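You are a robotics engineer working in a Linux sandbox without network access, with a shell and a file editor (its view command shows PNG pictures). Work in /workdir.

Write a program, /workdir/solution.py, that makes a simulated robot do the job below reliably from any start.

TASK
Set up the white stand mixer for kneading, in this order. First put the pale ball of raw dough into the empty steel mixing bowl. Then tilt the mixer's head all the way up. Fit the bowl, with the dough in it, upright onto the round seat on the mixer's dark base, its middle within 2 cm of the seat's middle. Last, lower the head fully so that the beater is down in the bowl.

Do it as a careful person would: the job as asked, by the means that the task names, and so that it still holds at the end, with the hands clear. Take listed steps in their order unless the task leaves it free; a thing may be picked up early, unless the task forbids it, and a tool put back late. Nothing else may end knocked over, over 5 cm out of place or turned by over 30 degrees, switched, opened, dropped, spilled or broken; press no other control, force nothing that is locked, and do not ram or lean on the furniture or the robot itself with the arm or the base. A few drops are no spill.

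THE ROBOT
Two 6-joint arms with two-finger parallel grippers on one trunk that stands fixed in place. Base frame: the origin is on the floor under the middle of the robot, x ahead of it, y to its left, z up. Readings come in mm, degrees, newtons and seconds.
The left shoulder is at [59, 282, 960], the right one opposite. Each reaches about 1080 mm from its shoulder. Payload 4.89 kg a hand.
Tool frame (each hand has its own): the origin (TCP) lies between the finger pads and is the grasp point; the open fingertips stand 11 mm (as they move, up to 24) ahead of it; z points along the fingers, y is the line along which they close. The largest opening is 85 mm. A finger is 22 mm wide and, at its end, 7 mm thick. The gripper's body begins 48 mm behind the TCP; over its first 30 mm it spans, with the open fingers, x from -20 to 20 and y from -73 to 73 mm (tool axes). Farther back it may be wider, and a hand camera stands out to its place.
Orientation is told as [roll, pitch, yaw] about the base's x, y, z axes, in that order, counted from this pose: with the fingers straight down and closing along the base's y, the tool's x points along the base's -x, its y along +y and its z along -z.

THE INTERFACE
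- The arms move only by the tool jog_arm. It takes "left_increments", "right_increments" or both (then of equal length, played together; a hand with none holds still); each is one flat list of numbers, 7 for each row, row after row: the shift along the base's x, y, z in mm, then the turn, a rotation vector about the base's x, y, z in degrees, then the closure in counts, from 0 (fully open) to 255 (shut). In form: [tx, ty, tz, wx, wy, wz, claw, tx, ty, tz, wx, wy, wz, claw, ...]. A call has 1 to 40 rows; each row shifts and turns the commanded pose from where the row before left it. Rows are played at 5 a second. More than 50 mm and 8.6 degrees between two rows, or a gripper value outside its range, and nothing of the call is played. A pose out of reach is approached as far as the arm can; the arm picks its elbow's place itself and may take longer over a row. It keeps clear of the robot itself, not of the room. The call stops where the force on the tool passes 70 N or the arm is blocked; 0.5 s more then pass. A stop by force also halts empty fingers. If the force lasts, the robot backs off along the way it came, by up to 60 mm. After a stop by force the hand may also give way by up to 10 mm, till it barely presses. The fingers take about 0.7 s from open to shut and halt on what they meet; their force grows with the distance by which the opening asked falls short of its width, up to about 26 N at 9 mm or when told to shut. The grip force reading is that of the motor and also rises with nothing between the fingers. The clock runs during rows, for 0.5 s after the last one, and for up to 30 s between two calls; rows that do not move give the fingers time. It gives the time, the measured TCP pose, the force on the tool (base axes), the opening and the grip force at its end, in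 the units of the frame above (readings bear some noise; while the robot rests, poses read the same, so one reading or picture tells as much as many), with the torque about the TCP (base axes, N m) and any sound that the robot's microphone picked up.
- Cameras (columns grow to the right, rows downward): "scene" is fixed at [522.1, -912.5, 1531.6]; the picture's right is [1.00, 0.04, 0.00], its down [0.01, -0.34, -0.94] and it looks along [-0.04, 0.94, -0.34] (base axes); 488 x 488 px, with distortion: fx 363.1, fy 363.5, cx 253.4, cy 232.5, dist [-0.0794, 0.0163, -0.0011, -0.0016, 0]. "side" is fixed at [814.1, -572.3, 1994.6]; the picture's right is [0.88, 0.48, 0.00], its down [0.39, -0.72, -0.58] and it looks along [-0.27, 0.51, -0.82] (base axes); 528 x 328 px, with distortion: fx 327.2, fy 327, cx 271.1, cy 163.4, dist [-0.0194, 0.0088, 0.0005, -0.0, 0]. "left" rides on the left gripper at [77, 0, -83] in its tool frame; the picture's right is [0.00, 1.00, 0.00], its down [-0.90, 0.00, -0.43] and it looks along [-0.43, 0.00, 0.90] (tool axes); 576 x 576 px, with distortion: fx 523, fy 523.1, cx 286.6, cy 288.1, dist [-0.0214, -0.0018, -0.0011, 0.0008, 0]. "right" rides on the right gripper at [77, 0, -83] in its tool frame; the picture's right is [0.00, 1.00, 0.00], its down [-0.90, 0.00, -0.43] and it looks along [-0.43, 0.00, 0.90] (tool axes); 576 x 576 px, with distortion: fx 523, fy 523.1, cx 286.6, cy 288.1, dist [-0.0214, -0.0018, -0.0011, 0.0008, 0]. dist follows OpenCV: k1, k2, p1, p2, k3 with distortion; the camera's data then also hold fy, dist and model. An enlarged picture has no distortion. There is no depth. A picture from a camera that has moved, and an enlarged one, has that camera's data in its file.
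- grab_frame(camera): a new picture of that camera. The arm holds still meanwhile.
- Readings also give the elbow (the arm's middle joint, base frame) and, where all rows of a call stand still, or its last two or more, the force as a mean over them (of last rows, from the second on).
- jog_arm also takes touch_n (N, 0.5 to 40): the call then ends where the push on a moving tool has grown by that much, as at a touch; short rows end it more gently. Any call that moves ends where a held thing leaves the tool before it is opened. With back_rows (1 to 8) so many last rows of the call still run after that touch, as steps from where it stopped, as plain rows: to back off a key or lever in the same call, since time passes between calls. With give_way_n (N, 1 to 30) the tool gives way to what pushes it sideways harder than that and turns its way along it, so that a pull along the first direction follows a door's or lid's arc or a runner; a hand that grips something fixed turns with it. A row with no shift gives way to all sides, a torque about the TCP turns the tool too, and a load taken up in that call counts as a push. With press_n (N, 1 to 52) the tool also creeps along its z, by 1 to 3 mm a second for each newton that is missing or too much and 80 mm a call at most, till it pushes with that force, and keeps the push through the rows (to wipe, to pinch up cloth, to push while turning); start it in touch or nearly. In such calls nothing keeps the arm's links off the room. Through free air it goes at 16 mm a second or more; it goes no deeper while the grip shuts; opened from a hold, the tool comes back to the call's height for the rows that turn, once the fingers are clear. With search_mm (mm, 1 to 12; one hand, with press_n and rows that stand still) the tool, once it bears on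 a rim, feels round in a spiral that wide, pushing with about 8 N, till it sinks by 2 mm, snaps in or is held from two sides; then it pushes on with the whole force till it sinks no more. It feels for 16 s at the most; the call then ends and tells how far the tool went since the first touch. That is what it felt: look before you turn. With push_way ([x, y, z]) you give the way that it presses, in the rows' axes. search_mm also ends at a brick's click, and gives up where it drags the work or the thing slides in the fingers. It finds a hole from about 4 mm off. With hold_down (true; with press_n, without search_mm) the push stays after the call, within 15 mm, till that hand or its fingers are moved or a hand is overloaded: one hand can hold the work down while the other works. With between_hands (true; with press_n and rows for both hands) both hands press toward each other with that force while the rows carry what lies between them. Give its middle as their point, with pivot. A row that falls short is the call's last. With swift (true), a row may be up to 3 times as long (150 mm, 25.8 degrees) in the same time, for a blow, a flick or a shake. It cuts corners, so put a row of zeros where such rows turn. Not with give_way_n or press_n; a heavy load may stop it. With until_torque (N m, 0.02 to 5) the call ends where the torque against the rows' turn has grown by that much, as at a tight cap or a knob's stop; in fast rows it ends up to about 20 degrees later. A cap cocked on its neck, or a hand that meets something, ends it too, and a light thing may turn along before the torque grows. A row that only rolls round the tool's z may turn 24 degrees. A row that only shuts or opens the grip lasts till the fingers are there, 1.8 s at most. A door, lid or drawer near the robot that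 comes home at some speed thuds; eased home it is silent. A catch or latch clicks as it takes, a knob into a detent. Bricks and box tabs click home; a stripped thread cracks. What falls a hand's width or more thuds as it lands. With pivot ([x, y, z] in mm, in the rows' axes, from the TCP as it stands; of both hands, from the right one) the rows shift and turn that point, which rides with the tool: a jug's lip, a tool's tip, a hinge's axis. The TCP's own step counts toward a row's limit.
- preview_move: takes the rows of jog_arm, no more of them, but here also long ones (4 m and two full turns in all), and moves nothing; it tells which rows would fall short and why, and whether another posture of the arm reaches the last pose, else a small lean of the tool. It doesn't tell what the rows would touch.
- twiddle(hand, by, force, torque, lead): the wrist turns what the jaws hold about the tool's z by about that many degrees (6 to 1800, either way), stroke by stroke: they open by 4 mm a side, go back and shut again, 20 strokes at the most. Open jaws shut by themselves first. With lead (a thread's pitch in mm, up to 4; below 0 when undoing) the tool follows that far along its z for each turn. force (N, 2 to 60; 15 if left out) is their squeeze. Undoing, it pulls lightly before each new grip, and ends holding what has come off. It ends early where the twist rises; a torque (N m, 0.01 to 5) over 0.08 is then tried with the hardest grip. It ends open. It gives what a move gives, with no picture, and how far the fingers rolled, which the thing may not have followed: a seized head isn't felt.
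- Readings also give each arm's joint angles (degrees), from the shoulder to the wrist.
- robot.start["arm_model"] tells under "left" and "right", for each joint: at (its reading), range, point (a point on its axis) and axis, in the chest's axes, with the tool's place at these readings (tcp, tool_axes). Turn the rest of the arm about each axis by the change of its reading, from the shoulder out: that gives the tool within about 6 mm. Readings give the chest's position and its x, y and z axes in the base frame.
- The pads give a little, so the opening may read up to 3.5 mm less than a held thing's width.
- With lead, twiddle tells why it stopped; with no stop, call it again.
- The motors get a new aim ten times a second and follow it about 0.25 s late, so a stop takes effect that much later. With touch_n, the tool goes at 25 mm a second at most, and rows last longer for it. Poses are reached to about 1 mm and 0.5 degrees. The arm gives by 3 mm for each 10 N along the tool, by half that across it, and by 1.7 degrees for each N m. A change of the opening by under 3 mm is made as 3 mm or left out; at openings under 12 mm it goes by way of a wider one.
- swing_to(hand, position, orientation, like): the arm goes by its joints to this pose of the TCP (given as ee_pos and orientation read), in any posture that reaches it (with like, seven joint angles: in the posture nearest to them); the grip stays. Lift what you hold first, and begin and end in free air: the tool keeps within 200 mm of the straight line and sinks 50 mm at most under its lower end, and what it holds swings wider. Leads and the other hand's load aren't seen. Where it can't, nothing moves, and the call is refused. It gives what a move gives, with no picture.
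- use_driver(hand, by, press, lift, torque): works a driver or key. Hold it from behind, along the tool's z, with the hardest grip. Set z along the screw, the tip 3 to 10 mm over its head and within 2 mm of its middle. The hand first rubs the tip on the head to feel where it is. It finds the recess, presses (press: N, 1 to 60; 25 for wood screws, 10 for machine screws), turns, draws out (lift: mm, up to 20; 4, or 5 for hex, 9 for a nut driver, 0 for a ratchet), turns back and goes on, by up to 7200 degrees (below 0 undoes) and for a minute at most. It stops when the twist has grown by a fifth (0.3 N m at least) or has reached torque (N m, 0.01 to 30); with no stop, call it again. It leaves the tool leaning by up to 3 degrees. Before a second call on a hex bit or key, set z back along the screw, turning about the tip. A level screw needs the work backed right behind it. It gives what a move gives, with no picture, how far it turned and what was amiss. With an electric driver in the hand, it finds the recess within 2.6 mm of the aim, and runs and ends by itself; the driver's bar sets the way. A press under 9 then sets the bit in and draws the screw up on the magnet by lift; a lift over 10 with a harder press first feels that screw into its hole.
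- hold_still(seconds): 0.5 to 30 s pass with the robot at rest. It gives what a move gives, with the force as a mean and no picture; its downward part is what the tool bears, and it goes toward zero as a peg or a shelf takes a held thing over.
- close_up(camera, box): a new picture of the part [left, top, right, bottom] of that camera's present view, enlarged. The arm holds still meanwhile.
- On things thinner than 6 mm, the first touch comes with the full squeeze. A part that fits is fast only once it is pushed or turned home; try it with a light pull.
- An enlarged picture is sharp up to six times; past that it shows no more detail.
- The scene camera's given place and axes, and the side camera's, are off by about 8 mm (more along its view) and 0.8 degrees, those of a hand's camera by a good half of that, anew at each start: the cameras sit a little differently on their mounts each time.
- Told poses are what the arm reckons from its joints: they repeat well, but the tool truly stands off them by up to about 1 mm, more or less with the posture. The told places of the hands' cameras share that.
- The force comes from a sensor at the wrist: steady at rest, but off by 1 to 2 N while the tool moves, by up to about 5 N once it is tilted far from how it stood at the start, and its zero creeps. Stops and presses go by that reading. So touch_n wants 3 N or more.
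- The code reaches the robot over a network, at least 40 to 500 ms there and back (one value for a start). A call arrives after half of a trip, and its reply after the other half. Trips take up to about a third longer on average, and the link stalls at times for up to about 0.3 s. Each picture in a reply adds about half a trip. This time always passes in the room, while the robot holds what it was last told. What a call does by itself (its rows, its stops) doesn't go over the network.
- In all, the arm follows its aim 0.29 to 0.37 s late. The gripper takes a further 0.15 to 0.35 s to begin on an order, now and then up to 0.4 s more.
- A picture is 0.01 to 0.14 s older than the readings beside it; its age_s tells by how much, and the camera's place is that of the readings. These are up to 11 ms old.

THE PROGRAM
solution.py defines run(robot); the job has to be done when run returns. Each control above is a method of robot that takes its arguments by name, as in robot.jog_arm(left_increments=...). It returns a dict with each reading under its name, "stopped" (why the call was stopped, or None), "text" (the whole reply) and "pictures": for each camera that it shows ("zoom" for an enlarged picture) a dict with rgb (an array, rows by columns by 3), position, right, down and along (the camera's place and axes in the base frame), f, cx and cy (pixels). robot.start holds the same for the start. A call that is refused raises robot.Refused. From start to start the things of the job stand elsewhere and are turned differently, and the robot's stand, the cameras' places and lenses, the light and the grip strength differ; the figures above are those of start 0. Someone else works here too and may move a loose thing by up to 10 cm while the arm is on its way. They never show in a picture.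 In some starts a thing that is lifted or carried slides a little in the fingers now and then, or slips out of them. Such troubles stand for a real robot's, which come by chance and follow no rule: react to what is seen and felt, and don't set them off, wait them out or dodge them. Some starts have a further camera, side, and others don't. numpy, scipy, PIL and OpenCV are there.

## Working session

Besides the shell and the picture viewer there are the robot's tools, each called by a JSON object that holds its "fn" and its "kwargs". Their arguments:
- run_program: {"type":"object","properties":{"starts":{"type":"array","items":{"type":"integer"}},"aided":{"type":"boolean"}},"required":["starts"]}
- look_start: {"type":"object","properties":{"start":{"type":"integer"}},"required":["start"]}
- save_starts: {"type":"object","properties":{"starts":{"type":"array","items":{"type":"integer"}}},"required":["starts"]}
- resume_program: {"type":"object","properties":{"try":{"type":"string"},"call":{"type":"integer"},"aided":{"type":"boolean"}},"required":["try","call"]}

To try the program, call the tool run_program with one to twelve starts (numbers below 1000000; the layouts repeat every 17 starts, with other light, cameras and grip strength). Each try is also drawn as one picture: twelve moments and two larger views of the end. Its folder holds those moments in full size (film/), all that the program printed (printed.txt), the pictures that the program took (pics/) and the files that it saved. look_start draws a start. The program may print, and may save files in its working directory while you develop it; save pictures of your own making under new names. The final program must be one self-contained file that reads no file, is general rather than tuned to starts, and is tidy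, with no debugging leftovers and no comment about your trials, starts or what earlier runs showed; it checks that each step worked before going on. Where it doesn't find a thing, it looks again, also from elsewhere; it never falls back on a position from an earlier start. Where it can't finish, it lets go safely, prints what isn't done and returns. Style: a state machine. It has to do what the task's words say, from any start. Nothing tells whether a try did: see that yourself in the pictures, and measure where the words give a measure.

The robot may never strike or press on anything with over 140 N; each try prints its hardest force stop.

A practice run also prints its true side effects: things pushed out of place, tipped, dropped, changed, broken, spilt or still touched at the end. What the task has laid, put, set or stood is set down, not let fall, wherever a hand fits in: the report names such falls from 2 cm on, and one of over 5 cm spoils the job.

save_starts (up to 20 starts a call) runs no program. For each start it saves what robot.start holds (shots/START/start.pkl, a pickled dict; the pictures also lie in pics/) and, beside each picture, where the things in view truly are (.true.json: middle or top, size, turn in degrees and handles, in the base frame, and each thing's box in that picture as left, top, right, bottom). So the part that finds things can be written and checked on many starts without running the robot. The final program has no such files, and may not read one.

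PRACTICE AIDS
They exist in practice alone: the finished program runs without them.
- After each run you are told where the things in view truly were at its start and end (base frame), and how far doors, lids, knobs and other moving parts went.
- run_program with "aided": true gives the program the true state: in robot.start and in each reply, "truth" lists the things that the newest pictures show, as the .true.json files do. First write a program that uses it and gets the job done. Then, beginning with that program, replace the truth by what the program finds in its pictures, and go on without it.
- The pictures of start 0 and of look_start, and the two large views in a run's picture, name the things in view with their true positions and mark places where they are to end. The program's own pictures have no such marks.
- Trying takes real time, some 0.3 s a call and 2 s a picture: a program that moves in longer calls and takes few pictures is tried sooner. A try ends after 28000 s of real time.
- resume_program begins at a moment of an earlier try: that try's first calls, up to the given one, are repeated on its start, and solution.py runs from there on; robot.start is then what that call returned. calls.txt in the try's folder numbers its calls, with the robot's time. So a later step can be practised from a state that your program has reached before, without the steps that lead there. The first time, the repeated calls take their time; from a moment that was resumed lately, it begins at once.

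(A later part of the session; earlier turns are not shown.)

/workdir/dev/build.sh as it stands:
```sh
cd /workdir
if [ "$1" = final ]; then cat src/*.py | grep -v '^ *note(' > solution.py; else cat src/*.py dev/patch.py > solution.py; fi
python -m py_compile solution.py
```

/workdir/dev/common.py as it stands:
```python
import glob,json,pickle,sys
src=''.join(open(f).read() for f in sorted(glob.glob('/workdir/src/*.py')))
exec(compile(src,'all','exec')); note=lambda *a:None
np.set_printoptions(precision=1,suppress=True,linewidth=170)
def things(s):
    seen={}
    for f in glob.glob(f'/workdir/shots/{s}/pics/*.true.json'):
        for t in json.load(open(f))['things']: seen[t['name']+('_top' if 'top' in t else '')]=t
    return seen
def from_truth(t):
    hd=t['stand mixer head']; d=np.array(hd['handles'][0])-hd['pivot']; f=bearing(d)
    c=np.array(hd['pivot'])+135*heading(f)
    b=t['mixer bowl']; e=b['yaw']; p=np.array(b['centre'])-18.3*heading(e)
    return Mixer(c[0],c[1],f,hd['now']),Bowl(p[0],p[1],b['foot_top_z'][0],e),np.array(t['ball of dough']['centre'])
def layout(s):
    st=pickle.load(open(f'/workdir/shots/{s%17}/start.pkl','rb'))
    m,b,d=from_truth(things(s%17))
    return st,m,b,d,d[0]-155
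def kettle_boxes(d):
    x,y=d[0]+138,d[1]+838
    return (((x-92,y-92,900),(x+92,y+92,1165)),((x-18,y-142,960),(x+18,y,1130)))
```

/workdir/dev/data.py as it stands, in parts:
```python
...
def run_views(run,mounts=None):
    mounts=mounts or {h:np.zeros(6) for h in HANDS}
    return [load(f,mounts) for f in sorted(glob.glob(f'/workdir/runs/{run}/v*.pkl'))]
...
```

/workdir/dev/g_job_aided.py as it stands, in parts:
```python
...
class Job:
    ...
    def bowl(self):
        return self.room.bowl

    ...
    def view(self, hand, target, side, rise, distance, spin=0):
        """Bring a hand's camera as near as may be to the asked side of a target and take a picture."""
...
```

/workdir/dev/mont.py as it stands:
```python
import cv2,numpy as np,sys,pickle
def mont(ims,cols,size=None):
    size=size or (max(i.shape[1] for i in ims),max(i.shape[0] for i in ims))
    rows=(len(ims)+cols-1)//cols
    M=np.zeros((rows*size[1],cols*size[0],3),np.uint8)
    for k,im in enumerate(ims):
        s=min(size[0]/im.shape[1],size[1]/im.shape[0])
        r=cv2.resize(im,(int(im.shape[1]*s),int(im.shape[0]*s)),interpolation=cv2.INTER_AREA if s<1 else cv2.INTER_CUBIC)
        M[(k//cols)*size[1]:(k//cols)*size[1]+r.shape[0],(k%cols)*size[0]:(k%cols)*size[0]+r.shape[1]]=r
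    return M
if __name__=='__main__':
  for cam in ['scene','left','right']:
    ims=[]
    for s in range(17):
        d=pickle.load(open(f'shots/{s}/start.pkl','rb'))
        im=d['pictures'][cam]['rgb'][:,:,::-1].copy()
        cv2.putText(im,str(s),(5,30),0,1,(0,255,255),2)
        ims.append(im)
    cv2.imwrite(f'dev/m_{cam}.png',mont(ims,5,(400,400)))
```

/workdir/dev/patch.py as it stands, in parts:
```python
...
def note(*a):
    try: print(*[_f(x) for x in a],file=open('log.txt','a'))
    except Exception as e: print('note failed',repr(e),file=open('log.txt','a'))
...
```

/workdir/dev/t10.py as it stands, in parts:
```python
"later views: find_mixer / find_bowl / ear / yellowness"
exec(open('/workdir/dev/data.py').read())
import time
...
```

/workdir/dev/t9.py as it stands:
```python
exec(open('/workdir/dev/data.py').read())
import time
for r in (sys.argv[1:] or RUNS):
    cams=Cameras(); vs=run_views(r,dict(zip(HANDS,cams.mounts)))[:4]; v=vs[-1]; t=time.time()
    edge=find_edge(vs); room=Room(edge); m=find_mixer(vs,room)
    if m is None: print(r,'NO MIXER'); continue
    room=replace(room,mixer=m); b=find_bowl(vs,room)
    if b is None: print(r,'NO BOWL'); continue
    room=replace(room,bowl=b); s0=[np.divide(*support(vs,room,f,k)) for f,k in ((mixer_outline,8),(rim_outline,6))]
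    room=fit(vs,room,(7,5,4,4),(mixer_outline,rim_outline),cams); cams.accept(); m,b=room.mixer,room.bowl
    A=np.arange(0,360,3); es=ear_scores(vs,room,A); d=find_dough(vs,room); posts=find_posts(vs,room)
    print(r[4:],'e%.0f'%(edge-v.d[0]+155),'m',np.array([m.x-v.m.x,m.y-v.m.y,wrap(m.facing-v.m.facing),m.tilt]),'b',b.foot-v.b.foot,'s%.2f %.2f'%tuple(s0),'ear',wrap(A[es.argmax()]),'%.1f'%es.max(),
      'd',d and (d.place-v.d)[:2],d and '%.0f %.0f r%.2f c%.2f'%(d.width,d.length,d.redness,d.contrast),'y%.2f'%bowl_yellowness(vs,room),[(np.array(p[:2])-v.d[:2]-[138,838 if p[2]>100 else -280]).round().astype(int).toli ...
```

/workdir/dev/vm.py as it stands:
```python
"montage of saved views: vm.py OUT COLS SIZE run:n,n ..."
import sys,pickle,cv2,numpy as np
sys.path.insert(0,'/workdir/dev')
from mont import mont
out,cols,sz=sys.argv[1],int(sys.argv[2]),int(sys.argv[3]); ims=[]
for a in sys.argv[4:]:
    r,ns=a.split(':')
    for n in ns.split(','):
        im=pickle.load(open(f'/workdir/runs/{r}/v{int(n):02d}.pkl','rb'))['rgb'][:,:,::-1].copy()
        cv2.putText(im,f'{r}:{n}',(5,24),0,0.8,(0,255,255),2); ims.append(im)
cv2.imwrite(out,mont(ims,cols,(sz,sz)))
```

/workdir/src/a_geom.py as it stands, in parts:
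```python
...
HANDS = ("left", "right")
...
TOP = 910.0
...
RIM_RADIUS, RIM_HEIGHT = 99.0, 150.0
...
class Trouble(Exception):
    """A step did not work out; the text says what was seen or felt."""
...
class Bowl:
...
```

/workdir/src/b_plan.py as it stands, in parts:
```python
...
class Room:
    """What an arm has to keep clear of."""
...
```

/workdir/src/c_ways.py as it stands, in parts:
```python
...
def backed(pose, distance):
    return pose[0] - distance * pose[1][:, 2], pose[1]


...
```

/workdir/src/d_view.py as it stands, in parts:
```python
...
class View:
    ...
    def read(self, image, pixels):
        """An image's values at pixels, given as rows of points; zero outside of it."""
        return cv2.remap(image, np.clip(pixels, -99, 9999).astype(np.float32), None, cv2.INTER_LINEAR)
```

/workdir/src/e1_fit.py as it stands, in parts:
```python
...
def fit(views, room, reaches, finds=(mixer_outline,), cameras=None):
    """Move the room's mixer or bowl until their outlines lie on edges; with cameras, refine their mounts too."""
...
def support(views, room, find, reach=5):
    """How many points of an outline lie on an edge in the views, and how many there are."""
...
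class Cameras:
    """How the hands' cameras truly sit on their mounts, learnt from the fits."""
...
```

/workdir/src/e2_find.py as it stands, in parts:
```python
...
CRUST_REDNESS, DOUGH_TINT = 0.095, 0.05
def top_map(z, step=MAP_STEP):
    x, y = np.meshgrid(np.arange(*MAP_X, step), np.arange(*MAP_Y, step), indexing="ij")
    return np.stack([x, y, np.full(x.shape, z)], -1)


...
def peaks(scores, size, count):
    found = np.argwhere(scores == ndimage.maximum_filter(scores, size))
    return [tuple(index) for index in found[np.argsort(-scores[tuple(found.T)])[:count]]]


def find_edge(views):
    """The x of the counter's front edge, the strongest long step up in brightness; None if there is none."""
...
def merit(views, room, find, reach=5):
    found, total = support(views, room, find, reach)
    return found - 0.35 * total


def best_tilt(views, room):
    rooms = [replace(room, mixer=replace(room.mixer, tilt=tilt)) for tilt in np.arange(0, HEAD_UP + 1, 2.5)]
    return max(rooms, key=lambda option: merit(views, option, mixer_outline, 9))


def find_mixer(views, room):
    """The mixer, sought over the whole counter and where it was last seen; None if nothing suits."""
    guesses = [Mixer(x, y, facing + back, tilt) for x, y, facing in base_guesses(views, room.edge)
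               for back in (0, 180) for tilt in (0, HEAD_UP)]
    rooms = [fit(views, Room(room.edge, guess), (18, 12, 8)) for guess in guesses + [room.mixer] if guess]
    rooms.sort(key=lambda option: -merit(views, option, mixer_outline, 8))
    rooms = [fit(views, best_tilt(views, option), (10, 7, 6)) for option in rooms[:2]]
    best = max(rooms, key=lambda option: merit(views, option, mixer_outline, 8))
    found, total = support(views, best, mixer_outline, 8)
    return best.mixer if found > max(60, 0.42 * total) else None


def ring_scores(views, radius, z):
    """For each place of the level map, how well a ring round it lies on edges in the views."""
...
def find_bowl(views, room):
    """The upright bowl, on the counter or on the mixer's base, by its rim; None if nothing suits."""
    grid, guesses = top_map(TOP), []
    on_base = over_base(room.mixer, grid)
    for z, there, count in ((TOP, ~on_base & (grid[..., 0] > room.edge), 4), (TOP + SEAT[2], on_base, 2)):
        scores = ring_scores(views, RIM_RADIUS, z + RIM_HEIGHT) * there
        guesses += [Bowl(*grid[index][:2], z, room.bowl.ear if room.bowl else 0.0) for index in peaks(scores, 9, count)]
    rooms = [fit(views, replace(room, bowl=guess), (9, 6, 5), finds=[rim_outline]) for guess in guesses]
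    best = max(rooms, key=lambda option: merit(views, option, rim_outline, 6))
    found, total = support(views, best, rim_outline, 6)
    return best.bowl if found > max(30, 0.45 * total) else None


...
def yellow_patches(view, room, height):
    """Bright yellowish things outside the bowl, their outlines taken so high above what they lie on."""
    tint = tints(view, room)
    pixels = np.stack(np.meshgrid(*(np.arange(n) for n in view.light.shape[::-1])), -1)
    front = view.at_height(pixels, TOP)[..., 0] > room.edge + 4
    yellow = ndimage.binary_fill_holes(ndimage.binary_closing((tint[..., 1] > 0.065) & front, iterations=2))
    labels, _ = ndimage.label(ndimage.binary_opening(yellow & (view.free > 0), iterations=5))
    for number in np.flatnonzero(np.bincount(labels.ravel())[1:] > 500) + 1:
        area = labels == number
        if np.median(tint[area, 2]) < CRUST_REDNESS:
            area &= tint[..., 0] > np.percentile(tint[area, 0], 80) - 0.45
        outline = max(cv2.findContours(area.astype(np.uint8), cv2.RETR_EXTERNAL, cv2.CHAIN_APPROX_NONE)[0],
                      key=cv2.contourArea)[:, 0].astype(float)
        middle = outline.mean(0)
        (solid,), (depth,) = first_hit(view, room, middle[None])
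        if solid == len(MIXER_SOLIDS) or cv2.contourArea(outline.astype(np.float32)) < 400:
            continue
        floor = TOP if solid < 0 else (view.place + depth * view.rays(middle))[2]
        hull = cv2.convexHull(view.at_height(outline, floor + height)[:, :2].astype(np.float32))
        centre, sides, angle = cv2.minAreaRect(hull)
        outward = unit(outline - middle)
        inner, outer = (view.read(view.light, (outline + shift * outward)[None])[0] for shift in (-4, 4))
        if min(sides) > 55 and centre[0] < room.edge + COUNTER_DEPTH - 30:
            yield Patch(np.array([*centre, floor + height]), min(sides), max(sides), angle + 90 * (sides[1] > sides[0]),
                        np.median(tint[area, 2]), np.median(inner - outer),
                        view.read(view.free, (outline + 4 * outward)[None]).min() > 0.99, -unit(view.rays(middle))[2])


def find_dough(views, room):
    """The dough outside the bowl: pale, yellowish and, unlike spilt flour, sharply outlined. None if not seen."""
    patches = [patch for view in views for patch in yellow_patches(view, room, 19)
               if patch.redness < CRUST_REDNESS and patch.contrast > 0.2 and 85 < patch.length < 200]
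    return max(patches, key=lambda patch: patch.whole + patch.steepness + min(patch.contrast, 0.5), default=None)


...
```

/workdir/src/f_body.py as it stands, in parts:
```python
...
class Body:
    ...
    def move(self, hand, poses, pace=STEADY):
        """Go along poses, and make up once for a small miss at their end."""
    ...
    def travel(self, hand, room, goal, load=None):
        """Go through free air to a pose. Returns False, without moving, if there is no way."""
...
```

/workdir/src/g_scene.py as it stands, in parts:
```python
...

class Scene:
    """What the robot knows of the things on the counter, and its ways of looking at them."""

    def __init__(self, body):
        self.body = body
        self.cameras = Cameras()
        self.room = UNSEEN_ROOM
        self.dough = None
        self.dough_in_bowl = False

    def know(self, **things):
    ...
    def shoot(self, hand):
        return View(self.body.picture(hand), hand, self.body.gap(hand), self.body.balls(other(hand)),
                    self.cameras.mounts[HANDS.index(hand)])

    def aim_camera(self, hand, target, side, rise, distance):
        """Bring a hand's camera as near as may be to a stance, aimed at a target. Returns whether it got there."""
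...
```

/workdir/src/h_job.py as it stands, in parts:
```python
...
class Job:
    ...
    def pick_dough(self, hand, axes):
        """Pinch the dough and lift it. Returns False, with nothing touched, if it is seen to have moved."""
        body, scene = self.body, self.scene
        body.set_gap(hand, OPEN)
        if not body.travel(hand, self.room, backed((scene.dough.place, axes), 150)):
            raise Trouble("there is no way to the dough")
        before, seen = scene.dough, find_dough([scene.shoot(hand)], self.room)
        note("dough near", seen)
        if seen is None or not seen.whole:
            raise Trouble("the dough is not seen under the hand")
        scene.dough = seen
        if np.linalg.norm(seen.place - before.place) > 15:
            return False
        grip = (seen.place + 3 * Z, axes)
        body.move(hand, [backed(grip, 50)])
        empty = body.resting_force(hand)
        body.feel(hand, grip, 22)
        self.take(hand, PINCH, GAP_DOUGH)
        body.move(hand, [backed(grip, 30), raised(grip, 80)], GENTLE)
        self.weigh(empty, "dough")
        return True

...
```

{"fn": "run_program", "kwargs": {"starts": [18,21], "aided": true}}

```text
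start 18: the program ran to its end; ended at 369 s after 160 calls; force stops 0; side effects: none; picture: runs/009_start18/film.png
truly, at the start (base frame, mm): ball of dough middle [680.0, -450.0, 929.0]; mixer bowl top [625.0, 58.0, 916.0], turned 0.0 degrees; stand mixer head middle [949.0, -179.0, 1196.0], turned to -0.0 degrees (shut 0.0, open 50.0); mixer bowl middle [643.0, 58.0, 985.0], turned 0.0 degrees; stand mixer middle [949.0, -190.0, 1022.0], turned -2.0 degrees; kettle lid middle [819.0, 385.0, 1125.0], turned to -0.0 degrees (shut 0.0, open 82.0); kettle switch middle [721.0, 333.0, 948.0], turned to 0.0 degrees (shut 0.0, open 14.0); kettle middle [818.0, 357.0, 1024.0], turned -90.0 degrees; kettle base middle [818.0, 388.0, 921.0], turned -90.0 degrees
truly, at the end (base frame, mm): ball of dough middle [680.0, -450.0, 929.0]; mixer bowl top [625.0, 58.0, 916.0], turned 0.0 degrees; stand mixer head middle [949.0, -179.0, 1196.0], turned to -0.0 degrees (shut 0.0, open 50.0); mixer bowl middle [643.0, 58.0, 985.0], turned 0.0 degrees; stand mixer middle [949.0, -190.0, 1022.0], turned -2.0 degrees
truly, parts that move: stand mixer head turns from 0 (shut) to 50 (open) degrees: -0 at the start, -0 to -0 on the way, -0 at the end; kettle lid turns from 0 (shut) to 82 (open) degrees: -0 at the start, -0 to -0 on the way, -0 at the end; kettle switch turns from 0 (shut) to 14 (open) degrees: 0 at the start, 0 to 0 on the way, 0 at the end
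survey: the bowl is not seen
survey: the bowl is not seen
survey: the bowl is not seen
survey: the bowl is not seen
survey: the bowl is not seen
survey: the bowl is not seen
survey: the bowl is not seen
survey: the bowl is not seen
Not done: put_dough, raise_head, seat_bowl, lower_head

start 21: the program ran to its end; ended at 323 s after 123 calls; force stops 0; side effects: none; picture: runs/009_start21/film.png
truly, at the start (base frame, mm): ball of dough middle [680.0, -350.0, 929.0]; mixer bowl top [670.0, 195.0, 916.0], turned 0.0 degrees; stand mixer head middle [736.0, -95.0, 1196.0], turned to -0.0 degrees (shut 0.0, open 50.0); mixer bowl middle [688.0, 195.0, 985.0], turned 0.0 degrees; stand mixer middle [726.0, -92.0, 1022.0], turned -105.0 degrees; stand mixer speed dial middle [789.0, -185.0, 1198.0], turned to 0.0 degrees (shut 0.0, open 120.0); stand mixer beater middle [659.0, -74.0, 1041.0], turned to 0.0 degrees (shut 0.0, open 180.0); kettle switch middle [721.0, 433.0, 948.0], turned to 0.0 degrees (shut 0.0, open 14.0); kettle lid middle [819.0, 485.0, 1125.0], turned to -0.0 degrees (shut 0.0, open 82.0); kettle middle [818.0, 457.0, 1024.0], turned -90.0 degrees
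truly, at the end (base frame, mm): ball of dough middle [680.0, -350.0, 929.0]; mixer bowl top [591.0, 256.0, 916.0], turned -4.0 degrees; stand mixer head middle [736.0, -95.0, 1196.0], turned to -0.0 degrees (shut 0.0, open 50.0); mixer bowl middle [609.0, 254.0, 985.0], turned -4.0 degrees; stand mixer middle [726.0, -92.0, 1022.0], turned -105.0 degrees; stand mixer speed dial middle [789.0, -185.0, 1198.0], turned to 0.0 degrees (shut 0.0, open 120.0); stand mixer beater middle [659.0, -74.0, 1041.0], turned to 0.0 degrees (shut 0.0, open 180.0); sourdough loaf middle [818.0, -631.0, 962.0]; cooling rack middle [818.0, -630.0, 919.0], turned -90.0 degrees; stand mixer cord middle [1028.0, -228.0, 939.0]
truly, parts that move: stand mixer head turns from 0 (shut) to 50 (open) degrees: -0 at the start, -0 to -0 on the way, -0 at the end; stand mixer speed dial turns from 0 (shut) to 120 (open) degrees: 0 at the start, 0 to 0 on the way, 0 at the end; stand mixer beater turns from 0 (shut) to 180 (open) degrees: 0 at the start, 0 to 0 on the way, 0 at the end; kettle switch turns from 0 (shut) to 14 (open) degrees: 0 at the start, 0 to 0 on the way, 0 at the end; kettle lid turns from 0 (shut) to 82 (open) degrees: -0 at the start, -0 to -0 on the way, -0 at the end; top oven counter drawer slides from 0 (shut) to 475 (open) mm: 0 at the start, 0 to 0 on the way, 0 at the end; second oven counter drawer slides from 0 (shut) to 475 (open) mm: 0 at the start, 0 to 0 on the way, 0 at the end
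put_dough: the dough is not seen under the hand
put_dough: the dough is not seen under the hand
put_dough: the dough is not seen under the hand
put_dough: the dough is not seen under the hand
put_dough: the dough is not seen under the hand
put_dough: the dough is not seen under the hand
put_dough: the dough is not seen under the hand
put_dough: the dough is not seen under the hand
Not done: put_dough, raise_head, seat_bowl, lower_head
```

```bash
cd /workdir && head -12 runs/009_start18/log.txt | cut -c1-200; echo; head -40 runs/009_start21/log.txt | cut -c1-200; ls runs/009_start21/v*.pkl | wc -l; python dev/vm.py /tmp/m.png 4 320 009_start18:1,2,3,4 009_start21:1,2,3,4
```

```text
STATE survey 0.0
TROUBLE the bowl is not seen 40.9
STATE survey 40.9
TROUBLE the bowl is not seen 88.2
STATE survey 88.2
TROUBLE the bowl is not seen 135.5
STATE survey 135.5
TROUBLE the bowl is not seen 182.1
STATE survey 182.1
TROUBLE the bowl is not seen 229.0
STATE survey 229.0
TROUBLE the bowl is not seen 274.8

STATE survey 0.0
settled err m[ 0.3  0.  -0.  -0.1] b[1.1 0.  0.  0. ] 
survey err m[ 0.3  0.  -0.  -0.1] b[1.1 0.  0.  0. ] dough [-1.9  2.3  0. ] 109x126 c0.39 r0.01 True False
STATE put_dough 13.4
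STATE make_room 13.4
settled err m[ 0.3  0.  -0.  -0.1] b[0.1 1.2 0.  0. ] 
ear 0.0 True yellow -1.1
RimGrip(hand='left', flip=1, around=75, lean=0) [600.  256.2 910.    0. ]
check mixer [-1.6 -0.1  0.1 -0.1]
follow bowl err m[ 0.3  0.  -0.  -0.1] b[1.8 0.4 0.  0. ] [ 1.7 -0.7  0. ]
bowl weight 7.0 2.9 28.9 [0.66, -0.11, -0.04]
   moved mixer bowl [688.0, 195.0, 985.0] [610.0, 256.0, 1015.0] -4.0 1 shot 9
check mixer [-1.9 -0.3  0.1 -0.1]
STOP stopped in row 8 (left hand): the force on the tool changed  [ 625.1  350.4 1035.9] [ 625.4  350.8 1021. ] [ 0.2  0.3 -4.5] 2.9
  set down 2 [ 624.8  350.5 1035.1] [0.2 1.2 2.1] [0.44, -0.04, -0.05] 2.9
STATE survey 79.1
   moved mixer bowl [610.0, 256.0, 1015.0] [609.0, 254.0, 985.0] -4.0 0 shot 10
settled err m[ 0.7  0.3  0.1 -0.1] b[-1.   1.7  0.   4.1] 
survey err m[ 0.7  0.3  0.1 -0.1] b[-1.   1.7  0.   4.1] dough [-0.6  2.3  0. ] 111x125 c0.41 r0.05 True False
STATE put_dough 95.8
dough near None
TROUBLE the dough is not seen under the hand 110.5
STATE survey 110.5
settled err m[ 0.1  0.1  0.1 -0. ] b[-1.2  1.5  0.   4.1] 
survey err m[ 0.1  0.1  0.1 -0. ] b[-1.2  1.5  0.   4.1] dough [-1.2  2.4  0. ] 110x126 c0.41 r0.05 True False
STATE put_dough 128.0
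dough near None
TROUBLE the dough is not seen under the hand 142.9
STATE survey 142.9
settled err m[ 0.7  0.4  0.2 -0.1] b[-1.2  1.6  0.   4.1] 
survey err m[ 0.7  0.4  0.2 -0.1] b[-1.2  1.6  0.   4.1] dough [-0.9  2.9  0. ] 110x127 c0.40 r0.02 True False
STATE put_dough 160.4
dough near None
TROUBLE the dough is not seen under the hand 175.5
STATE survey 175.5
settled err m[ 0.6  0.3  0.2 -0.1] b[-1.3  1.5  0.   4.1] 
survey err m[ 0.6  0.3  0.2 -0.1] b[-1.3  1.5  0.   4.1] dough [-1.   3.1  0. ] 110x126 c0.40 r0.01 True False
STATE put_dough 192.9
dough near None
TROUBLE the dough is not seen under the hand 207.5
49
```

View /tmp/m.png

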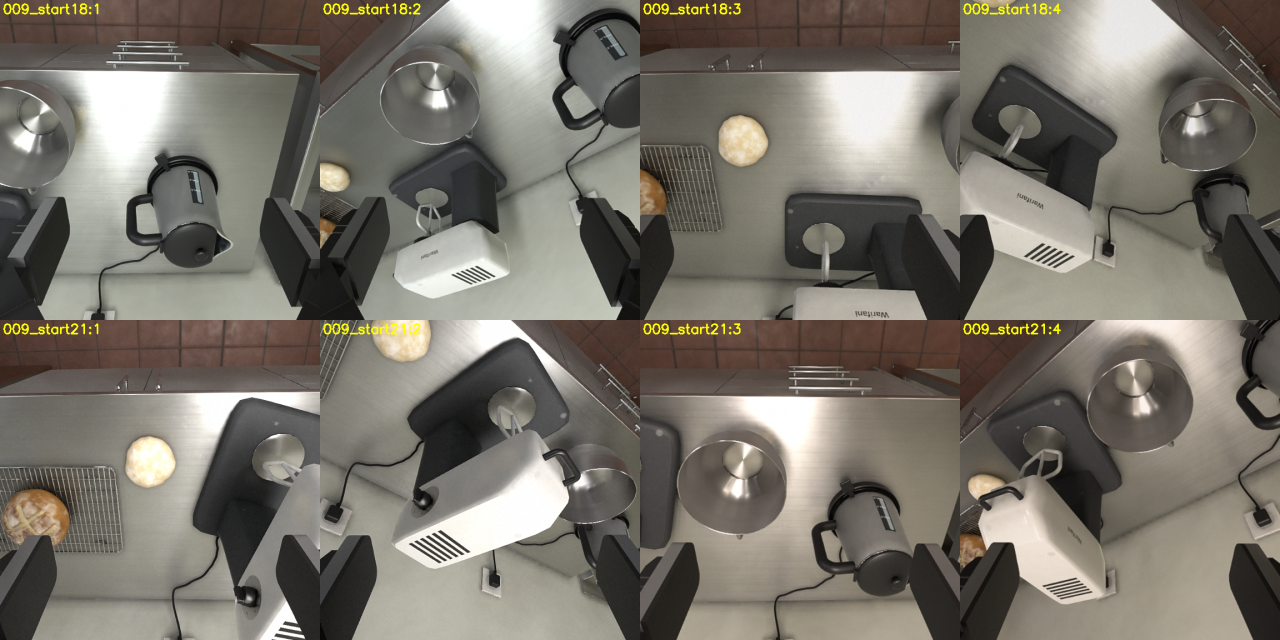

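```bash
cd /workdir && export OMP_NUM_THREADS=1; cat > /tmp/t.py <<'E'
exec(open('/workdir/dev/data.py').read())
cams=Cameras(); vs=run_views('009_start18',dict(zip(HANDS,cams.mounts)))[:4]; v=vs[-1]
room=Room(find_edge(vs)); room=replace(room,mixer=find_mixer(vs,room)); print(room, v.m, v.b)
grid=top_map(TOP); sc=ring_scores(vs,RIM_RADIUS,TOP+150)
for i in peaks(sc,9,5):
    r=fit(vs,replace(room,bowl=Bowl(*grid[i][:2])),(9,6,5),finds=[rim_outline])
    print(grid[i],sc[i],r.bowl.foot,[np.array(support([x],r,rim_outline,6)) for x in vs])
r=fit(vs,room,(7,5,4,4),(mixer_outline,),cams); print(cams.mounts*[1,1,1,10,10,10]); r=fit(vs,replace(r,bowl=v.b),(9,6,5),finds=[rim_outline]); print(r,[np.array(support([x],r,rim_outline,6)) for x in vs])
r=fit(vs,r,(7,5,4,4),(mixer_outline,rim_outline),cams); print(cams.mounts*[1,1,1,10,10,10]); print(r,[np.array(support([x],r,rim_outline,6)) for x in vs])
vs=run_views('009_start21')
for v in vs[:16]: print(v.name,v.by[-2:])
E
python /tmp/t.py
```

```text
Room(edge=np.float64(522.5), mixer=Mixer(x=np.float64(950.3150996994154), y=np.float64(-202.64046307999183), facing=np.float64(-92.00156518637269), tilt=0.6445208578633355), bowl=None, posts=(), balls=None) Mixer(x=np.float64(949.069736332136), y=np.float64(-189.9099421842784), facing=-92.09293430528814, tilt=-0.0) Bowl(x=np.float64(624.7), y=np.float64(58.0), z=np.float64(910.0), ear=0.0)
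[615.   62.5 910. ] 0.2498816541353121 [615.7  62.6 910. ] [array([44.3, 64. ]), array([ 50.1, 120. ]), array([0., 0.]), array([ 35.3, 120. ])]
[590.   92.5 910. ] 0.21149914295903338 [590.3  91.3 910. ] [array([15.7, 73. ]), array([ 25., 120.]), array([0., 0.]), array([ 25., 100.])]
[765.  362.5 910. ] 0.21125387076330887 [763.9 361.9 910. ] [array([ 34.9, 120. ]), array([32.1, 86. ]), array([0., 0.]), array([14.1, 43. ])]
[745.  342.5 910. ] 0.18464408783998984 [744.7 341.9 910. ] [array([ 38.2, 120. ]), array([ 27.6, 100. ]), array([0., 0.]), array([17.5, 58. ])]
[ 837.5 -275.   910. ] 0.18152045369764308 [ 837.2 -275.5  910. ] [array([0., 0.]), array([22.2, 77. ]), array([ 40.3, 120. ]), array([ 41.8, 120. ])]
[[ 0.6  0.7  0.8 -1.2  1.2 -0.4]
 [ 0.9 -0.3  8.2 -1.7  2.3  3.2]]
Room(edge=np.float64(522.5), mixer=Mixer(x=np.float64(950.4236561288293), y=np.float64(-198.00354532500302), facing=np.float64(-92.7140665255907), tilt=0.03504984072129165), bowl=Bowl(x=np.float64(624.114559169245), y=np.float64(59.19381706699506), z=np.float64(910.0), ear=0.0), posts=(), balls=None) [array([15.9, 63. ]), array([ 42.4, 120. ]), array([0., 0.]), array([ 52.6, 120. ])]
[[-1.8  3.6 -6.9 -5.8 -1.2 -1.7]
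 [ 2.   0.3  9.4 -1.8  3.4  1.6]]
Room(edge=np.float64(522.5), mixer=Mixer(x=np.float64(950.3182415328644), y=np.float64(-195.01532341523148), facing=np.float64(-92.40229804710143), tilt=-0.051438024223037046), bowl=Bowl(x=np.float64(625.6922809898955), y=np.float64(55.52617167061205), z=np.float64(910.0), ear=0.0), posts=(), balls=None) [array([51.3, 66. ]), array([ 94.6, 120. ]), array([0., 0.]), array([ 97.7, 120. ])]
009_start21:1 ['survey', 'survey']
009_start21:2 ['survey', 'survey']
009_start21:3 ['survey', 'survey']
009_start21:4 ['survey', 'survey']
009_start21:5 ['look_at_bowl', 'rounds_of_views']
009_start21:6 ['look_at_bowl', 'rounds_of_views']
009_start21:7 ['make_room', 'carry_bowl']
009_start21:8 ['make_room', 'carry_bowl']
009_start21:9 ['make_room', 'carry_bowl']
009_start21:10 ['survey', 'survey']
009_start21:11 ['survey', 'survey']
009_start21:12 ['survey', 'survey']
009_start21:13 ['survey', 'survey']
009_start21:14 ['put_dough', 'pick_dough']
009_start21:15 ['survey', 'survey']
009_start21:16 ['survey', 'survey']
```

```bash
cd /workdir && python dev/vm.py /tmp/m.png 4 320 009_start21:5,6,7,8,9,14 008_start19:5 008_start37:5
```

```text
(no output)
```

View /tmp/m.png

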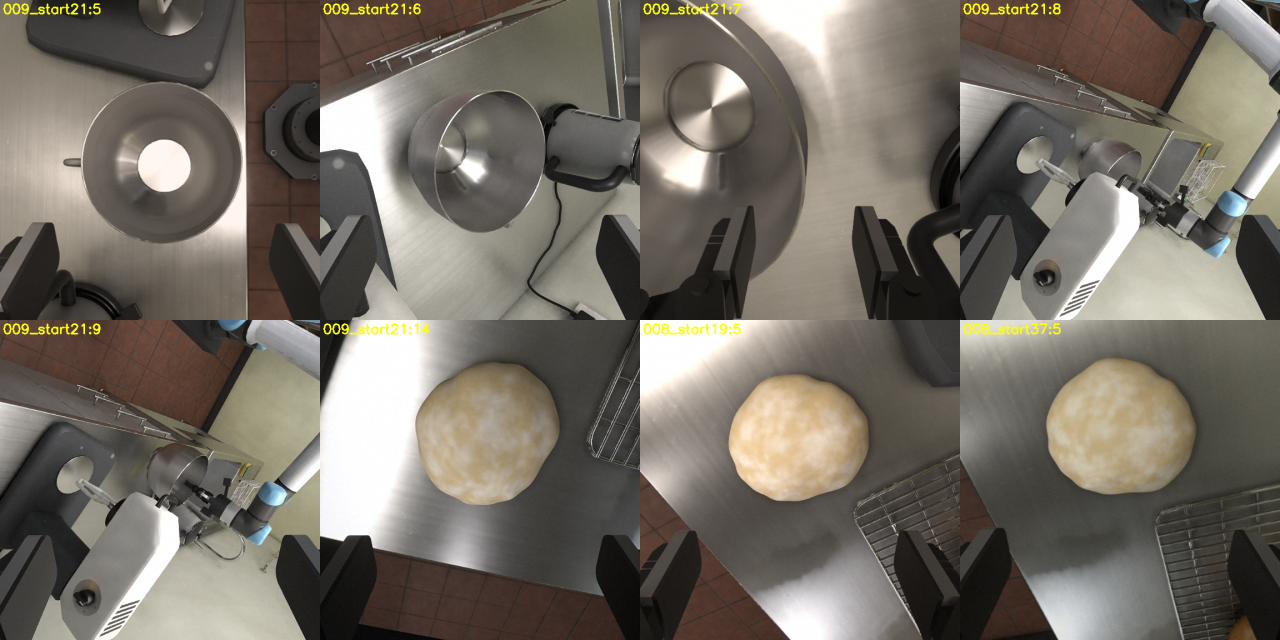

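```bash
cd /workdir && export OMP_NUM_THREADS=1; python - <<'E'
p='src/e2_find.py'; s=open(p).read()
s=s.replace('''        inner, outer = (view.read(view.light, (outline + shift * outward)[None])[0] for shift in (-4, 4))
''','''        inner, outer = (view.read(view.colour, (outline + shift * outward)[None])[0] for shift in (-4, 4))
''')
s=s.replace("np.median(tint[area, 2]), np.median(inner - outer),","np.median(tint[area, 2]), np.median(np.abs(inner - outer).max(1)),")
s=s.replace('''    best = max(rooms, key=lambda option: merit(views, option, rim_outline, 6))
    found, total = support(views, best, rim_outline, 6)
    return best.bowl if found > max(30, 0.45 * total) else None
''','''    best = max(rooms, key=lambda option: merit(views, option, rim_outline, 8))
    found, total = loose_support(views, best, rim_outline)
    return best.bowl if found > max(30, 0.5 * total) else None
''')
s=s.replace('''    found, total = support(views, best, mixer_outline, 8)
    return best.mixer if found > max(60, 0.42 * total) else None
''','''    found, total = loose_support(views, best, mixer_outline)
    return best.mixer if found > max(60, 0.42 * total) else None
''')
s=s.replace('''def best_tilt(views, room):''','''def loose_support(views, room, find):
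    """The support if each view may shift the thing a little, as its camera is not quite where it is told."""
    return np.sum([support([view], fit([view], room, (7, 5), [find]), find, 7) for view in views], axis=0)


def best_tilt(views, room):''')
open(p,'w').write(s)
E
cat > dev/t11.py <<'E'
"all yellow patches: dough vs others"
exec(open('/workdir/dev/data.py').read())
D=[];O=[]
for r in sys.argv[1:]:
    for v in run_views(r)[:16]:
        if v.by[-1] not in('survey','pick_dough','follow_dough') : continue
        room=Room(v.d[0]-155 if v.d[2]<940 else 525,v.m,v.b); hit=False
        for p in yellow_patches(v,room,19):
            row=(v.name[4:],v.by[-1][:4],*np.round(p.place-v.d)[:2],round(p.width),round(p.length),round(float(p.redness),2),round(float(p.contrast),2),bool(p.whole))
            if np.linalg.norm(p.place-v.d)<40: D.append(row); hit=True
            elif p.redness<CRUST_REDNESS+.02 and 70<p.length<220: O.append(row)
        if not hit and v.by[-1]!='survey': print('MISSED',v.name)
f=lambda r:' '.join(str(x) for x in r)
print('lowest contrast',*map(f,sorted(D,key=lambda r:r[7])[:5]),'reddest',*map(f,sorted(D,key=lambda r:-r[6])[:4]),'close',*[f(r) for r in D if r[1]!='surv'],'others',*map(f,sorted(O,key=lambda r:-r[7])[:8]),sep='\n')
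E
R=$(ls runs | grep -E '^00[789]_'); (python dev/t11.py $(echo "$R" | head -9) > /tmp/a.txt 2>&1 & python dev/t11.py $(echo "$R" | tail -n +10) > /tmp/b.txt 2>&1; wait); cat /tmp/a.txt /tmp/b.txt
```

```text
lowest contrast
start0:5 pick 3.0 -1.0 110 117 0.06 0.3 True
start109:5 pick 8.0 8.0 118 122 0.07 0.3 True
start147:4 surv 10.0 13.0 69 120 0.06 0.31 False
start8:5 pick -0.0 8.0 111 113 0.07 0.32 True
start147:5 pick -2.0 -3.0 107 114 0.06 0.32 True
reddest
start1:2 surv 12.0 18.0 62 138 0.07 0.67 False
start10:2 surv 2.0 13.0 87 135 0.07 0.77 False
start10:5 pick 2.0 4.0 113 114 0.07 0.35 True
start8:2 surv -6.0 -10.0 111 134 0.07 0.75 False
close
start0:5 pick 3.0 -1.0 110 117 0.06 0.3 True
start1:5 pick -1.0 4.0 107 113 0.06 0.33 True
start10:5 pick 2.0 4.0 113 114 0.07 0.35 True
start8:5 pick -0.0 8.0 111 113 0.07 0.32 True
start109:5 pick 8.0 8.0 118 122 0.07 0.3 True
start128:5 pick 2.0 -1.0 109 110 0.07 0.44 True
start147:5 pick -2.0 -3.0 107 114 0.06 0.32 True
start165:5 pick 2.0 -3.0 109 113 0.07 0.39 True
start183:5 pick -5.0 -2.0 110 112 0.07 0.52 True
others
lowest contrast
start18:5 surv -7.0 -13.0 114 121 0.06 0.21 True
start18:15 surv -5.0 -9.0 108 129 0.06 0.22 True
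start73:5 pick -5.0 -1.0 110 116 0.06 0.31 True
start21:13 surv 11.0 8.0 75 123 0.05 0.31 False
start201:4 surv 13.0 14.0 77 119 0.06 0.32 False
reddest
start19:5 pick -5.0 1.0 108 111 0.07 0.49 True
start220:2 surv 4.0 14.0 92 134 0.07 0.78 False
start37:2 surv 4.0 6.0 92 136 0.07 0.76 False
start37:5 pick 1.0 7.0 115 119 0.07 0.58 True
close
start19:5 pick -5.0 1.0 108 111 0.07 0.49 True
start37:5 pick 1.0 7.0 115 119 0.07 0.58 True
start73:5 pick -5.0 -1.0 110 116 0.06 0.31 True
start91:5 pick 1.0 2.0 114 119 0.07 0.63 True
start21:14 pick -0.0 1.0 116 116 0.07 0.39 True
others
start18:8 surv 73.0 -147.0 116 154 0.08 0.28 False
start18:11 surv 119.0 -238.0 74 201 0.11 0.23 False
```

```bash
cd /workdir && export OMP_NUM_THREADS=1; python - <<'E'
p='src/e2_find.py'; s=open(p).read()
s=s.replace('''               if patch.redness < CRUST_REDNESS and patch.contrast > 0.2 and 85 < patch.length < 200]
    return max(patches, key=lambda patch: patch.whole + patch.steepness + min(patch.contrast, 0.5), default=None)
''','''               if patch.whole and patch.redness < CRUST_REDNESS and patch.contrast > 0.16 and 85 < patch.length < 200]
    return max(patches, key=lambda patch: patch.steepness + min(patch.contrast, 0.4), default=None)
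''')
open(p,'w').write(s)
p='src/g_scene.py'; s=open(p).read()
s=s.replace('''

class Scene:''','''DOUGH_STANCES = ((180, 70, 380), (250, 60, 420), (120, 60, 420))


class Scene:''')
s+='''
    def follow_dough(self, hand):
        """Find the dough from where a hand is, or else from elsewhere. Returns how far it has moved."""
        before, dough = self.dough, find_dough([self.shoot(hand)], self.room)
        for stance in DOUGH_STANCES:
            if not dough and self.aim_camera(hand, before.place, *stance):
                dough = find_dough([self.shoot(hand)], self.room)
        if not dough:
            raise Trouble("the dough is not seen")
        self.dough = dough
        note("follow dough", dough, dough.place - before.place)
        return np.linalg.norm(dough.place - before.place)
'''
open(p,'w').write(s)
p='src/h_job.py'; s=open(p).read()
a=s.index('        if not body.travel(hand, self.room, backed((scene.dough.place, axes), 150)):'); b=s.index('        body.move(hand, [backed(grip, 50)])')
s=s[:a]+'''        if not body.travel(hand, self.room, backed((scene.dough.place, axes), 150)):
            raise Trouble("there is no way to the dough")
        if scene.follow_dough(hand) > 18:
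            return False
        grip = (scene.dough.place + 3 * Z, axes)
        if not body.travel(hand, self.room, backed(grip, 50)):
            raise Trouble("there is no way down to the dough")
'''+s[b+len('        body.move(hand, [backed(grip, 50)])\n'):]
open(p,'w').write(s)
E
python dev/t9.py 009_start18 009_start21 008_start109 007_start8 | cut -c1-170; sh dev/build.sh
```

```text
start18 e-2 m [  0.6 -10.7  -0.8   0. ] b [-3.2  1.3  0. ] s0.57 0.43 ear -9.0 1.7 d [-8.9 -7.4] 114 120 r0.06 c0.63 y-0.01 [[0, 2], [-49, 75]] 3s
start21 e0 m [ 0.3  0.  -0.  -0.1] b [1.1 0.  0. ] s0.65 0.68 ear 0.0 1.2 d [-1.9  2.3] 109 126 r0.01 c0.47 y-0.01 [[2, 2], [-43, 18]] 3s
start109 e-8 m [-0.1  1.3  0.3 -0.2] b [1.  2.4 0. ] s0.52 0.60 ear 0.0 2.6 d [-4.6  2.3] 116 120 r0.06 c0.49 y-0.01 [[-8, 2], [-64, 30]] 3s
start8 e0 m [ 0.8 -6.  -0.6 -0.1] b [ 0.9 -2.7  0. ] s0.69 0.59 ear 0.0 3.3 d [-5.2 -1.4] 111 125 r0.07 c0.52 y-0.01 [[7, -3], [-56, 16]] 3s
```

{"fn": "run_program", "kwargs": {"starts": [18,21], "aided": true}}

```text
start 18: the program ran to its end; ended at 384 s after 191 calls; force stops 0; side effects: none; picture: runs/010_start18/film.png
truly, at the start (base frame, mm): ball of dough middle [680.0, -450.0, 929.0]; mixer bowl top [625.0, 58.0, 916.0], turned 0.0 degrees; stand mixer head middle [949.0, -179.0, 1196.0], turned to -0.0 degrees (shut 0.0, open 50.0); mixer bowl middle [643.0, 58.0, 985.0], turned 0.0 degrees; stand mixer middle [949.0, -190.0, 1022.0], turned -2.0 degrees; kettle lid middle [819.0, 385.0, 1125.0], turned to -0.0 degrees (shut 0.0, open 82.0); kettle switch middle [721.0, 333.0, 948.0], turned to 0.0 degrees (shut 0.0, open 14.0); kettle middle [818.0, 357.0, 1024.0], turned -90.0 degrees; kettle base middle [818.0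, 388.0, 921.0], turned -90.0 degrees
truly, at the end (base frame, mm): ball of dough middle [951.0, -255.0, 983.0]; stand mixer head middle [949.0, -179.0, 1197.0], turned to 0.6 degrees (shut 0.0, open 50.0); mixer bowl middle [963.0, -260.0, 1026.0], turned 0.0 degrees; stand mixer middle [949.0, -190.0, 1022.0], turned -2.0 degrees; stand mixer speed dial middle [1025.0, -107.0, 1198.0], turned to 0.0 degrees (shut 0.0, open 120.0); kettle lid middle [819.0, 385.0, 1125.0], turned to -0.0 degrees (shut 0.0, open 82.0)
truly, parts that move: stand mixer head turns from 0 (shut) to 50 (open) degrees: -0 at the start, -0 to 50 on the way, 0.6 at the end; kettle lid turns from 0 (shut) to 82 (open) degrees: -0 at the start, -0 to -0 on the way, -0 at the end; kettle switch turns from 0 (shut) to 14 (open) degrees: 0 at the start, 0 to 0 on the way, 0 at the end; stand mixer beater turns from 0 (shut) to 180 (open) degrees: 0 at the start, -21.7 to 0.1 on the way, -21.6 at the end; stand mixer speed dial turns from 0 (shut) to 120 (open) degrees: 0 at the start, 0 to 0 on the way, 0 at the end; top oven counter drawer slides from 0 (shut) to 475 (open) mm: 0 at the start, 0 to 0 on the way, 0 at the end; second oven counter drawer slides from 0 (shut) to 475 (open) mm: 0 at the start, 0 to 0 on the way, 0 at the end
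Done: the dough is in the bowl, the bowl on its seat and the head down.

start 21: the program ran to its end; ended at 647 s after 293 calls; force stops 0; side effects: none; picture: runs/010_start21/film.png
truly, at the start (base frame, mm): ball of dough middle [680.0, -350.0, 929.0]; mixer bowl top [670.0, 195.0, 916.0], turned 0.0 degrees; stand mixer head middle [736.0, -95.0, 1196.0], turned to -0.0 degrees (shut 0.0, open 50.0); mixer bowl middle [688.0, 195.0, 985.0], turned 0.0 degrees; stand mixer middle [726.0, -92.0, 1022.0], turned -105.0 degrees; stand mixer speed dial middle [789.0, -185.0, 1198.0], turned to 0.0 degrees (shut 0.0, open 120.0); stand mixer beater middle [659.0, -74.0, 1041.0], turned to 0.0 degrees (shut 0.0, open 180.0); kettle switch middle [721.0, 433.0, 948.0], turned to 0.0 degrees (shut 0.0, open 14.0); kettle lid middle [819.0, 485.0, 1125.0], turned to -0.0 degrees (shut 0.0, open 82.0); kettle middle [818.0, 457.0, 1024.0], turned -90.0 degrees
truly, at the end (base frame, mm): ball of dough middle [680.0, -57.0, 988.0]; mixer bowl top [665.0, -76.0, 957.0], turned 48.0 degrees; stand mixer head middle [737.0, -95.0, 1196.0], turned to 0.0 degrees (shut 0.0, open 50.0); mixer bowl middle [677.0, -63.0, 1026.0], turned 48.0 degrees; stand mixer middle [726.0, -92.0, 1022.0], turned -105.0 degrees
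truly, parts that move: stand mixer head turns from 0 (shut) to 50 (open) degrees: -0 at the start, -0 to 50 on the way, 0 at the end; stand mixer speed dial turns from 0 (shut) to 120 (open) degrees: 0 at the start, 0 to 0 on the way, 0 at the end; stand mixer beater turns from 0 (shut) to 180 (open) degrees: 0 at the start, 0 to 55 on the way, 55 at the end; kettle switch turns from 0 (shut) to 14 (open) degrees: 0 at the start, 0 to 0 on the way, 0 at the end; kettle lid turns from 0 (shut) to 82 (open) degrees: -0 at the start, -0 to -0 on the way, -0 at the end; top oven counter drawer slides from 0 (shut) to 475 (open) mm: 0 at the start, 0 to 0 on the way, 0 at the end; second oven counter drawer slides from 0 (shut) to 475 (open) mm: 0 at the start, 0 to 0 on the way, 0 at the end
make_room: the bowl has been moved
make_room: the left hand fell short of its aim
Done: the dough is in the bowl, the bowl on its seat and the head down.
```

```bash
cd /workdir && cat > dev/lg.sh <<'E'
grep -v -E "^  tilt|^STOP.*changed|^settled|   moved" /workdir/runs/$1/log.txt | tr -s ' ' | sed 's/\[ /[/g; s/ \]/]/g' | cut -c1-${2:-150}
E
sh dev/lg.sh 010_start18; echo; sh dev/lg.sh 010_start21 | head -40; grep -E "MISS" runs/010_start21/log.txt | cut -c1-600; grep "   moved" runs/010_start21/log.txt | head -5
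```

```text
STATE survey 0.0
survey err m[0.6 -11.5 -0.7 0.1] b[-3.9 1.1 0. -9.] dough [-8.6 -8.1 0.] 114x121 c0.64 r0.06 True False
STATE put_dough 13.2
follow dough dough [3.7 0.6 0.] 111x117 c0.28 r0.06 True [12.3 8.7 0.]
dough weight 4.5 18.8 9.3 [-0.1, -0.02, -0.01]
follow bowl err m[0.6 -11.5 -0.7 0.1] b[-3.6 4.1 0. -9.] [0.4 3. 0.]
dough down [627.8 60.2 973.4] [0.3 -0.2 2.1]
ear -165.0 False yellow 9.8
STATE raise_head 75.4
BarGrip(hand='right', flip=1, skew=-65, pitch_down=0, pitch_up=0)
check mixer [-3.3 5.6 0. 0.1]
STATE seat_bowl 181.4
ear -162.0 False yellow 8.9
ear 0.0 True yellow 10.2
RimGrip(hand='right', flip=1, around=195, lean=30) [944. -266.7 951. 0.]
check mixer [-3.3 9.2 1.2 -1.6]
follow bowl err m[-1.3 -3.9 -0.3 -0.3] b[-4.4 2. 0. 0.] [-2.9 3.4 0.]
bowl weight 10.1 6.4 36.1 [-0.24, 0.81, 0.07]
check mixer [-4.9 9.5 1.2 -1.4]
 set down 5 [850.5 -293.4 1081.3] [-2.7 -1. 1.] [0.27, 0.27, 0.07] 6.0
bowl off [9.8 -4.9 0.]
STATE lower_head 274.2
BarGrip(hand='right', flip=1, skew=-65, pitch_down=0, pitch_up=0)
check mixer [-4.1 7.7 0.6 -0.6]
bowl off [-1.1 -2.4 0.]

STATE survey 0.0
survey err m[0.1 0.3 -0. -0.1] b[0.4 0.2 0. 0.] dough [-1.9 2.7 0.] 109x127 c0.48 r0.00 True False
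STATE put_dough 13.4
STATE make_room 13.4
ear 0.0 True yellow -1.1
RimGrip(hand='left', flip=1, around=75, lean=0) [600. 256.1 910. 0.]
check mixer [-1.7 -0.5 0.2 -0.1]
follow bowl err m[0.1 0.3 -0. -0.1] b[0.8 0.4 0. -0.5] [56.7 81.1 0.]
TROUBLE the bowl has been moved 55.7
STATE survey 60.2
survey err m[0.5 0.3 0.1 -0.2] b[0.2 1.1 0. -0.5] dough [-30.1 16. 0.] 69x110 c0.66 r0.07 True False
STATE put_dough 77.5
follow dough dough [0.5 1.3 0.] 111x129 c0.43 r0.07 True [30.6 -14.8 0.]
STATE put_dough 96.7
STATE make_room 96.7
MISS 733.1 [598.3 -341.7 1032.] [712.9 327.2 1309.4] [-0.1 -0.5 2.5] [54.9, 72.2, 0.0, 1.9, 90.0, 124.1, -71.0] inger_gap: 85.1
right_grip_force: 0.0
right_joint angles: [-51.8, 10.8, 0.0, 36.5, 3.8, 63.1, -95.9]
right_elbow: [115.1, -477.9, 1377.2]
left joints allow a turn about the tool's z of: [100.0, -240.0]
chest position: [0.1, -0.1, 960.1]
chest axes: [[1.0, 0.0, 0.0], [0.0, 1.0, 0.0], [0.0, 0.0, 1.0]]
TROUBLE the left hand fell short of its aim 105.8
STATE survey 105.8
survey err m[0.6 0.5 0.1 -0.1] b[0.2 1.1 0. -0.5] dough [-1. 2.1 0.] 111x127 c0.46 r-0.01 True False
STATE put_dough 125.5
STATE make_room 125.5
ear 0.0 True yellow -1.6
RimGrip(hand='left', flip=1, around=150, lean=0) [600. 276.9 910. 0.]
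check mixer [-0.8 1.2 0.1 -0.1]
follow bowl err m[0.6 0.5 0.1 -0.1] b[0.7 -0.5 0. -0.5] [0.7 -0.5 0.]
bowl weight 5.8 2.9 28.5 [0.28, 0.55, -0.03]
check mixer [-0.9 1. 0.1 -0.1]
 set down 2 [513.7 326.5 1034.7] [-2.9 0.3 2.2] [0.24, 0.39, -0.02] 2.9
STATE survey 192.9
survey err m[0.8 0.4 0.2 -0.1] b[-1. 1. 0. -3.6] dough [-28.9 12.4 0.] 70x114 c0.72 r0.07 True False
STATE put_dough 209.2
follow dough dough [-2. 0.4 0.] 112x116 c0.33 r0.07 True [26.9 -12. 0.]
STATE put_dough 223.6
follow dough dough [-0.9 3.8 0.] 112x115 c0.33 r0.07 True [1.2 3.4 0.]
MISS 733.1 [ 598.3 -341.7 1032. ] [ 712.9  327.2 1309.4] [-0.1 -0.5  2.5] [54.9, 72.2, 0.0, 1.9, 90.0, 124.1, -71.0] inger_gap: 85.1
MISS 4.3 [ 364.5 -322.3 1463. ] [ 366.7 -321.8 1459.3] [ 1.7 -0.2 -1.2] [-37.3, -21.3, 0.0, 58.5, 37.4, 58.0, -55.1] 
   moved mixer bowl [688.0, 195.0, 985.0] [744.0, 277.0, 985.0] 1.0 0 shot 7
   moved mixer bowl [744.0, 277.0, 985.0] [620.0, 283.0, 1015.0] 4.0 1 shot 23
   moved mixer bowl [620.0, 283.0, 1015.0] [621.0, 282.0, 985.0] 4.0 0 shot 24
   moved ball of dough [680.0, -350.0, 929.0] [613.0, 283.0, 1114.0] None None shot 30
   moved ball of dough [613.0, 283.0, 1114.0] [624.0, 285.0, 951.0] None None shot 31
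```

```bash
cd /workdir && ls runs/010_start21 | grep -v pkl; awk '$0 ~ /./' runs/010_start21/calls.txt | sed -n '34,46p' | cut -c1-260
```

```text
calls.txt
film
film.png
log.txt
pics
printed.txt
solution.py
34 101.7 s jog_arm
35 104.3 s jog_arm
36 105.8 s jog_arm
37 114.5 s jog_arm
38 114.8 s grab_frame
39 117.9 s jog_arm
40 118.2 s grab_frame
41 121.9 s jog_arm
42 122.3 s grab_frame
43 125.5 s jog_arm
44 125.8 s grab_frame
45 137.1 s jog_arm
46 137.5 s grab_frame
```

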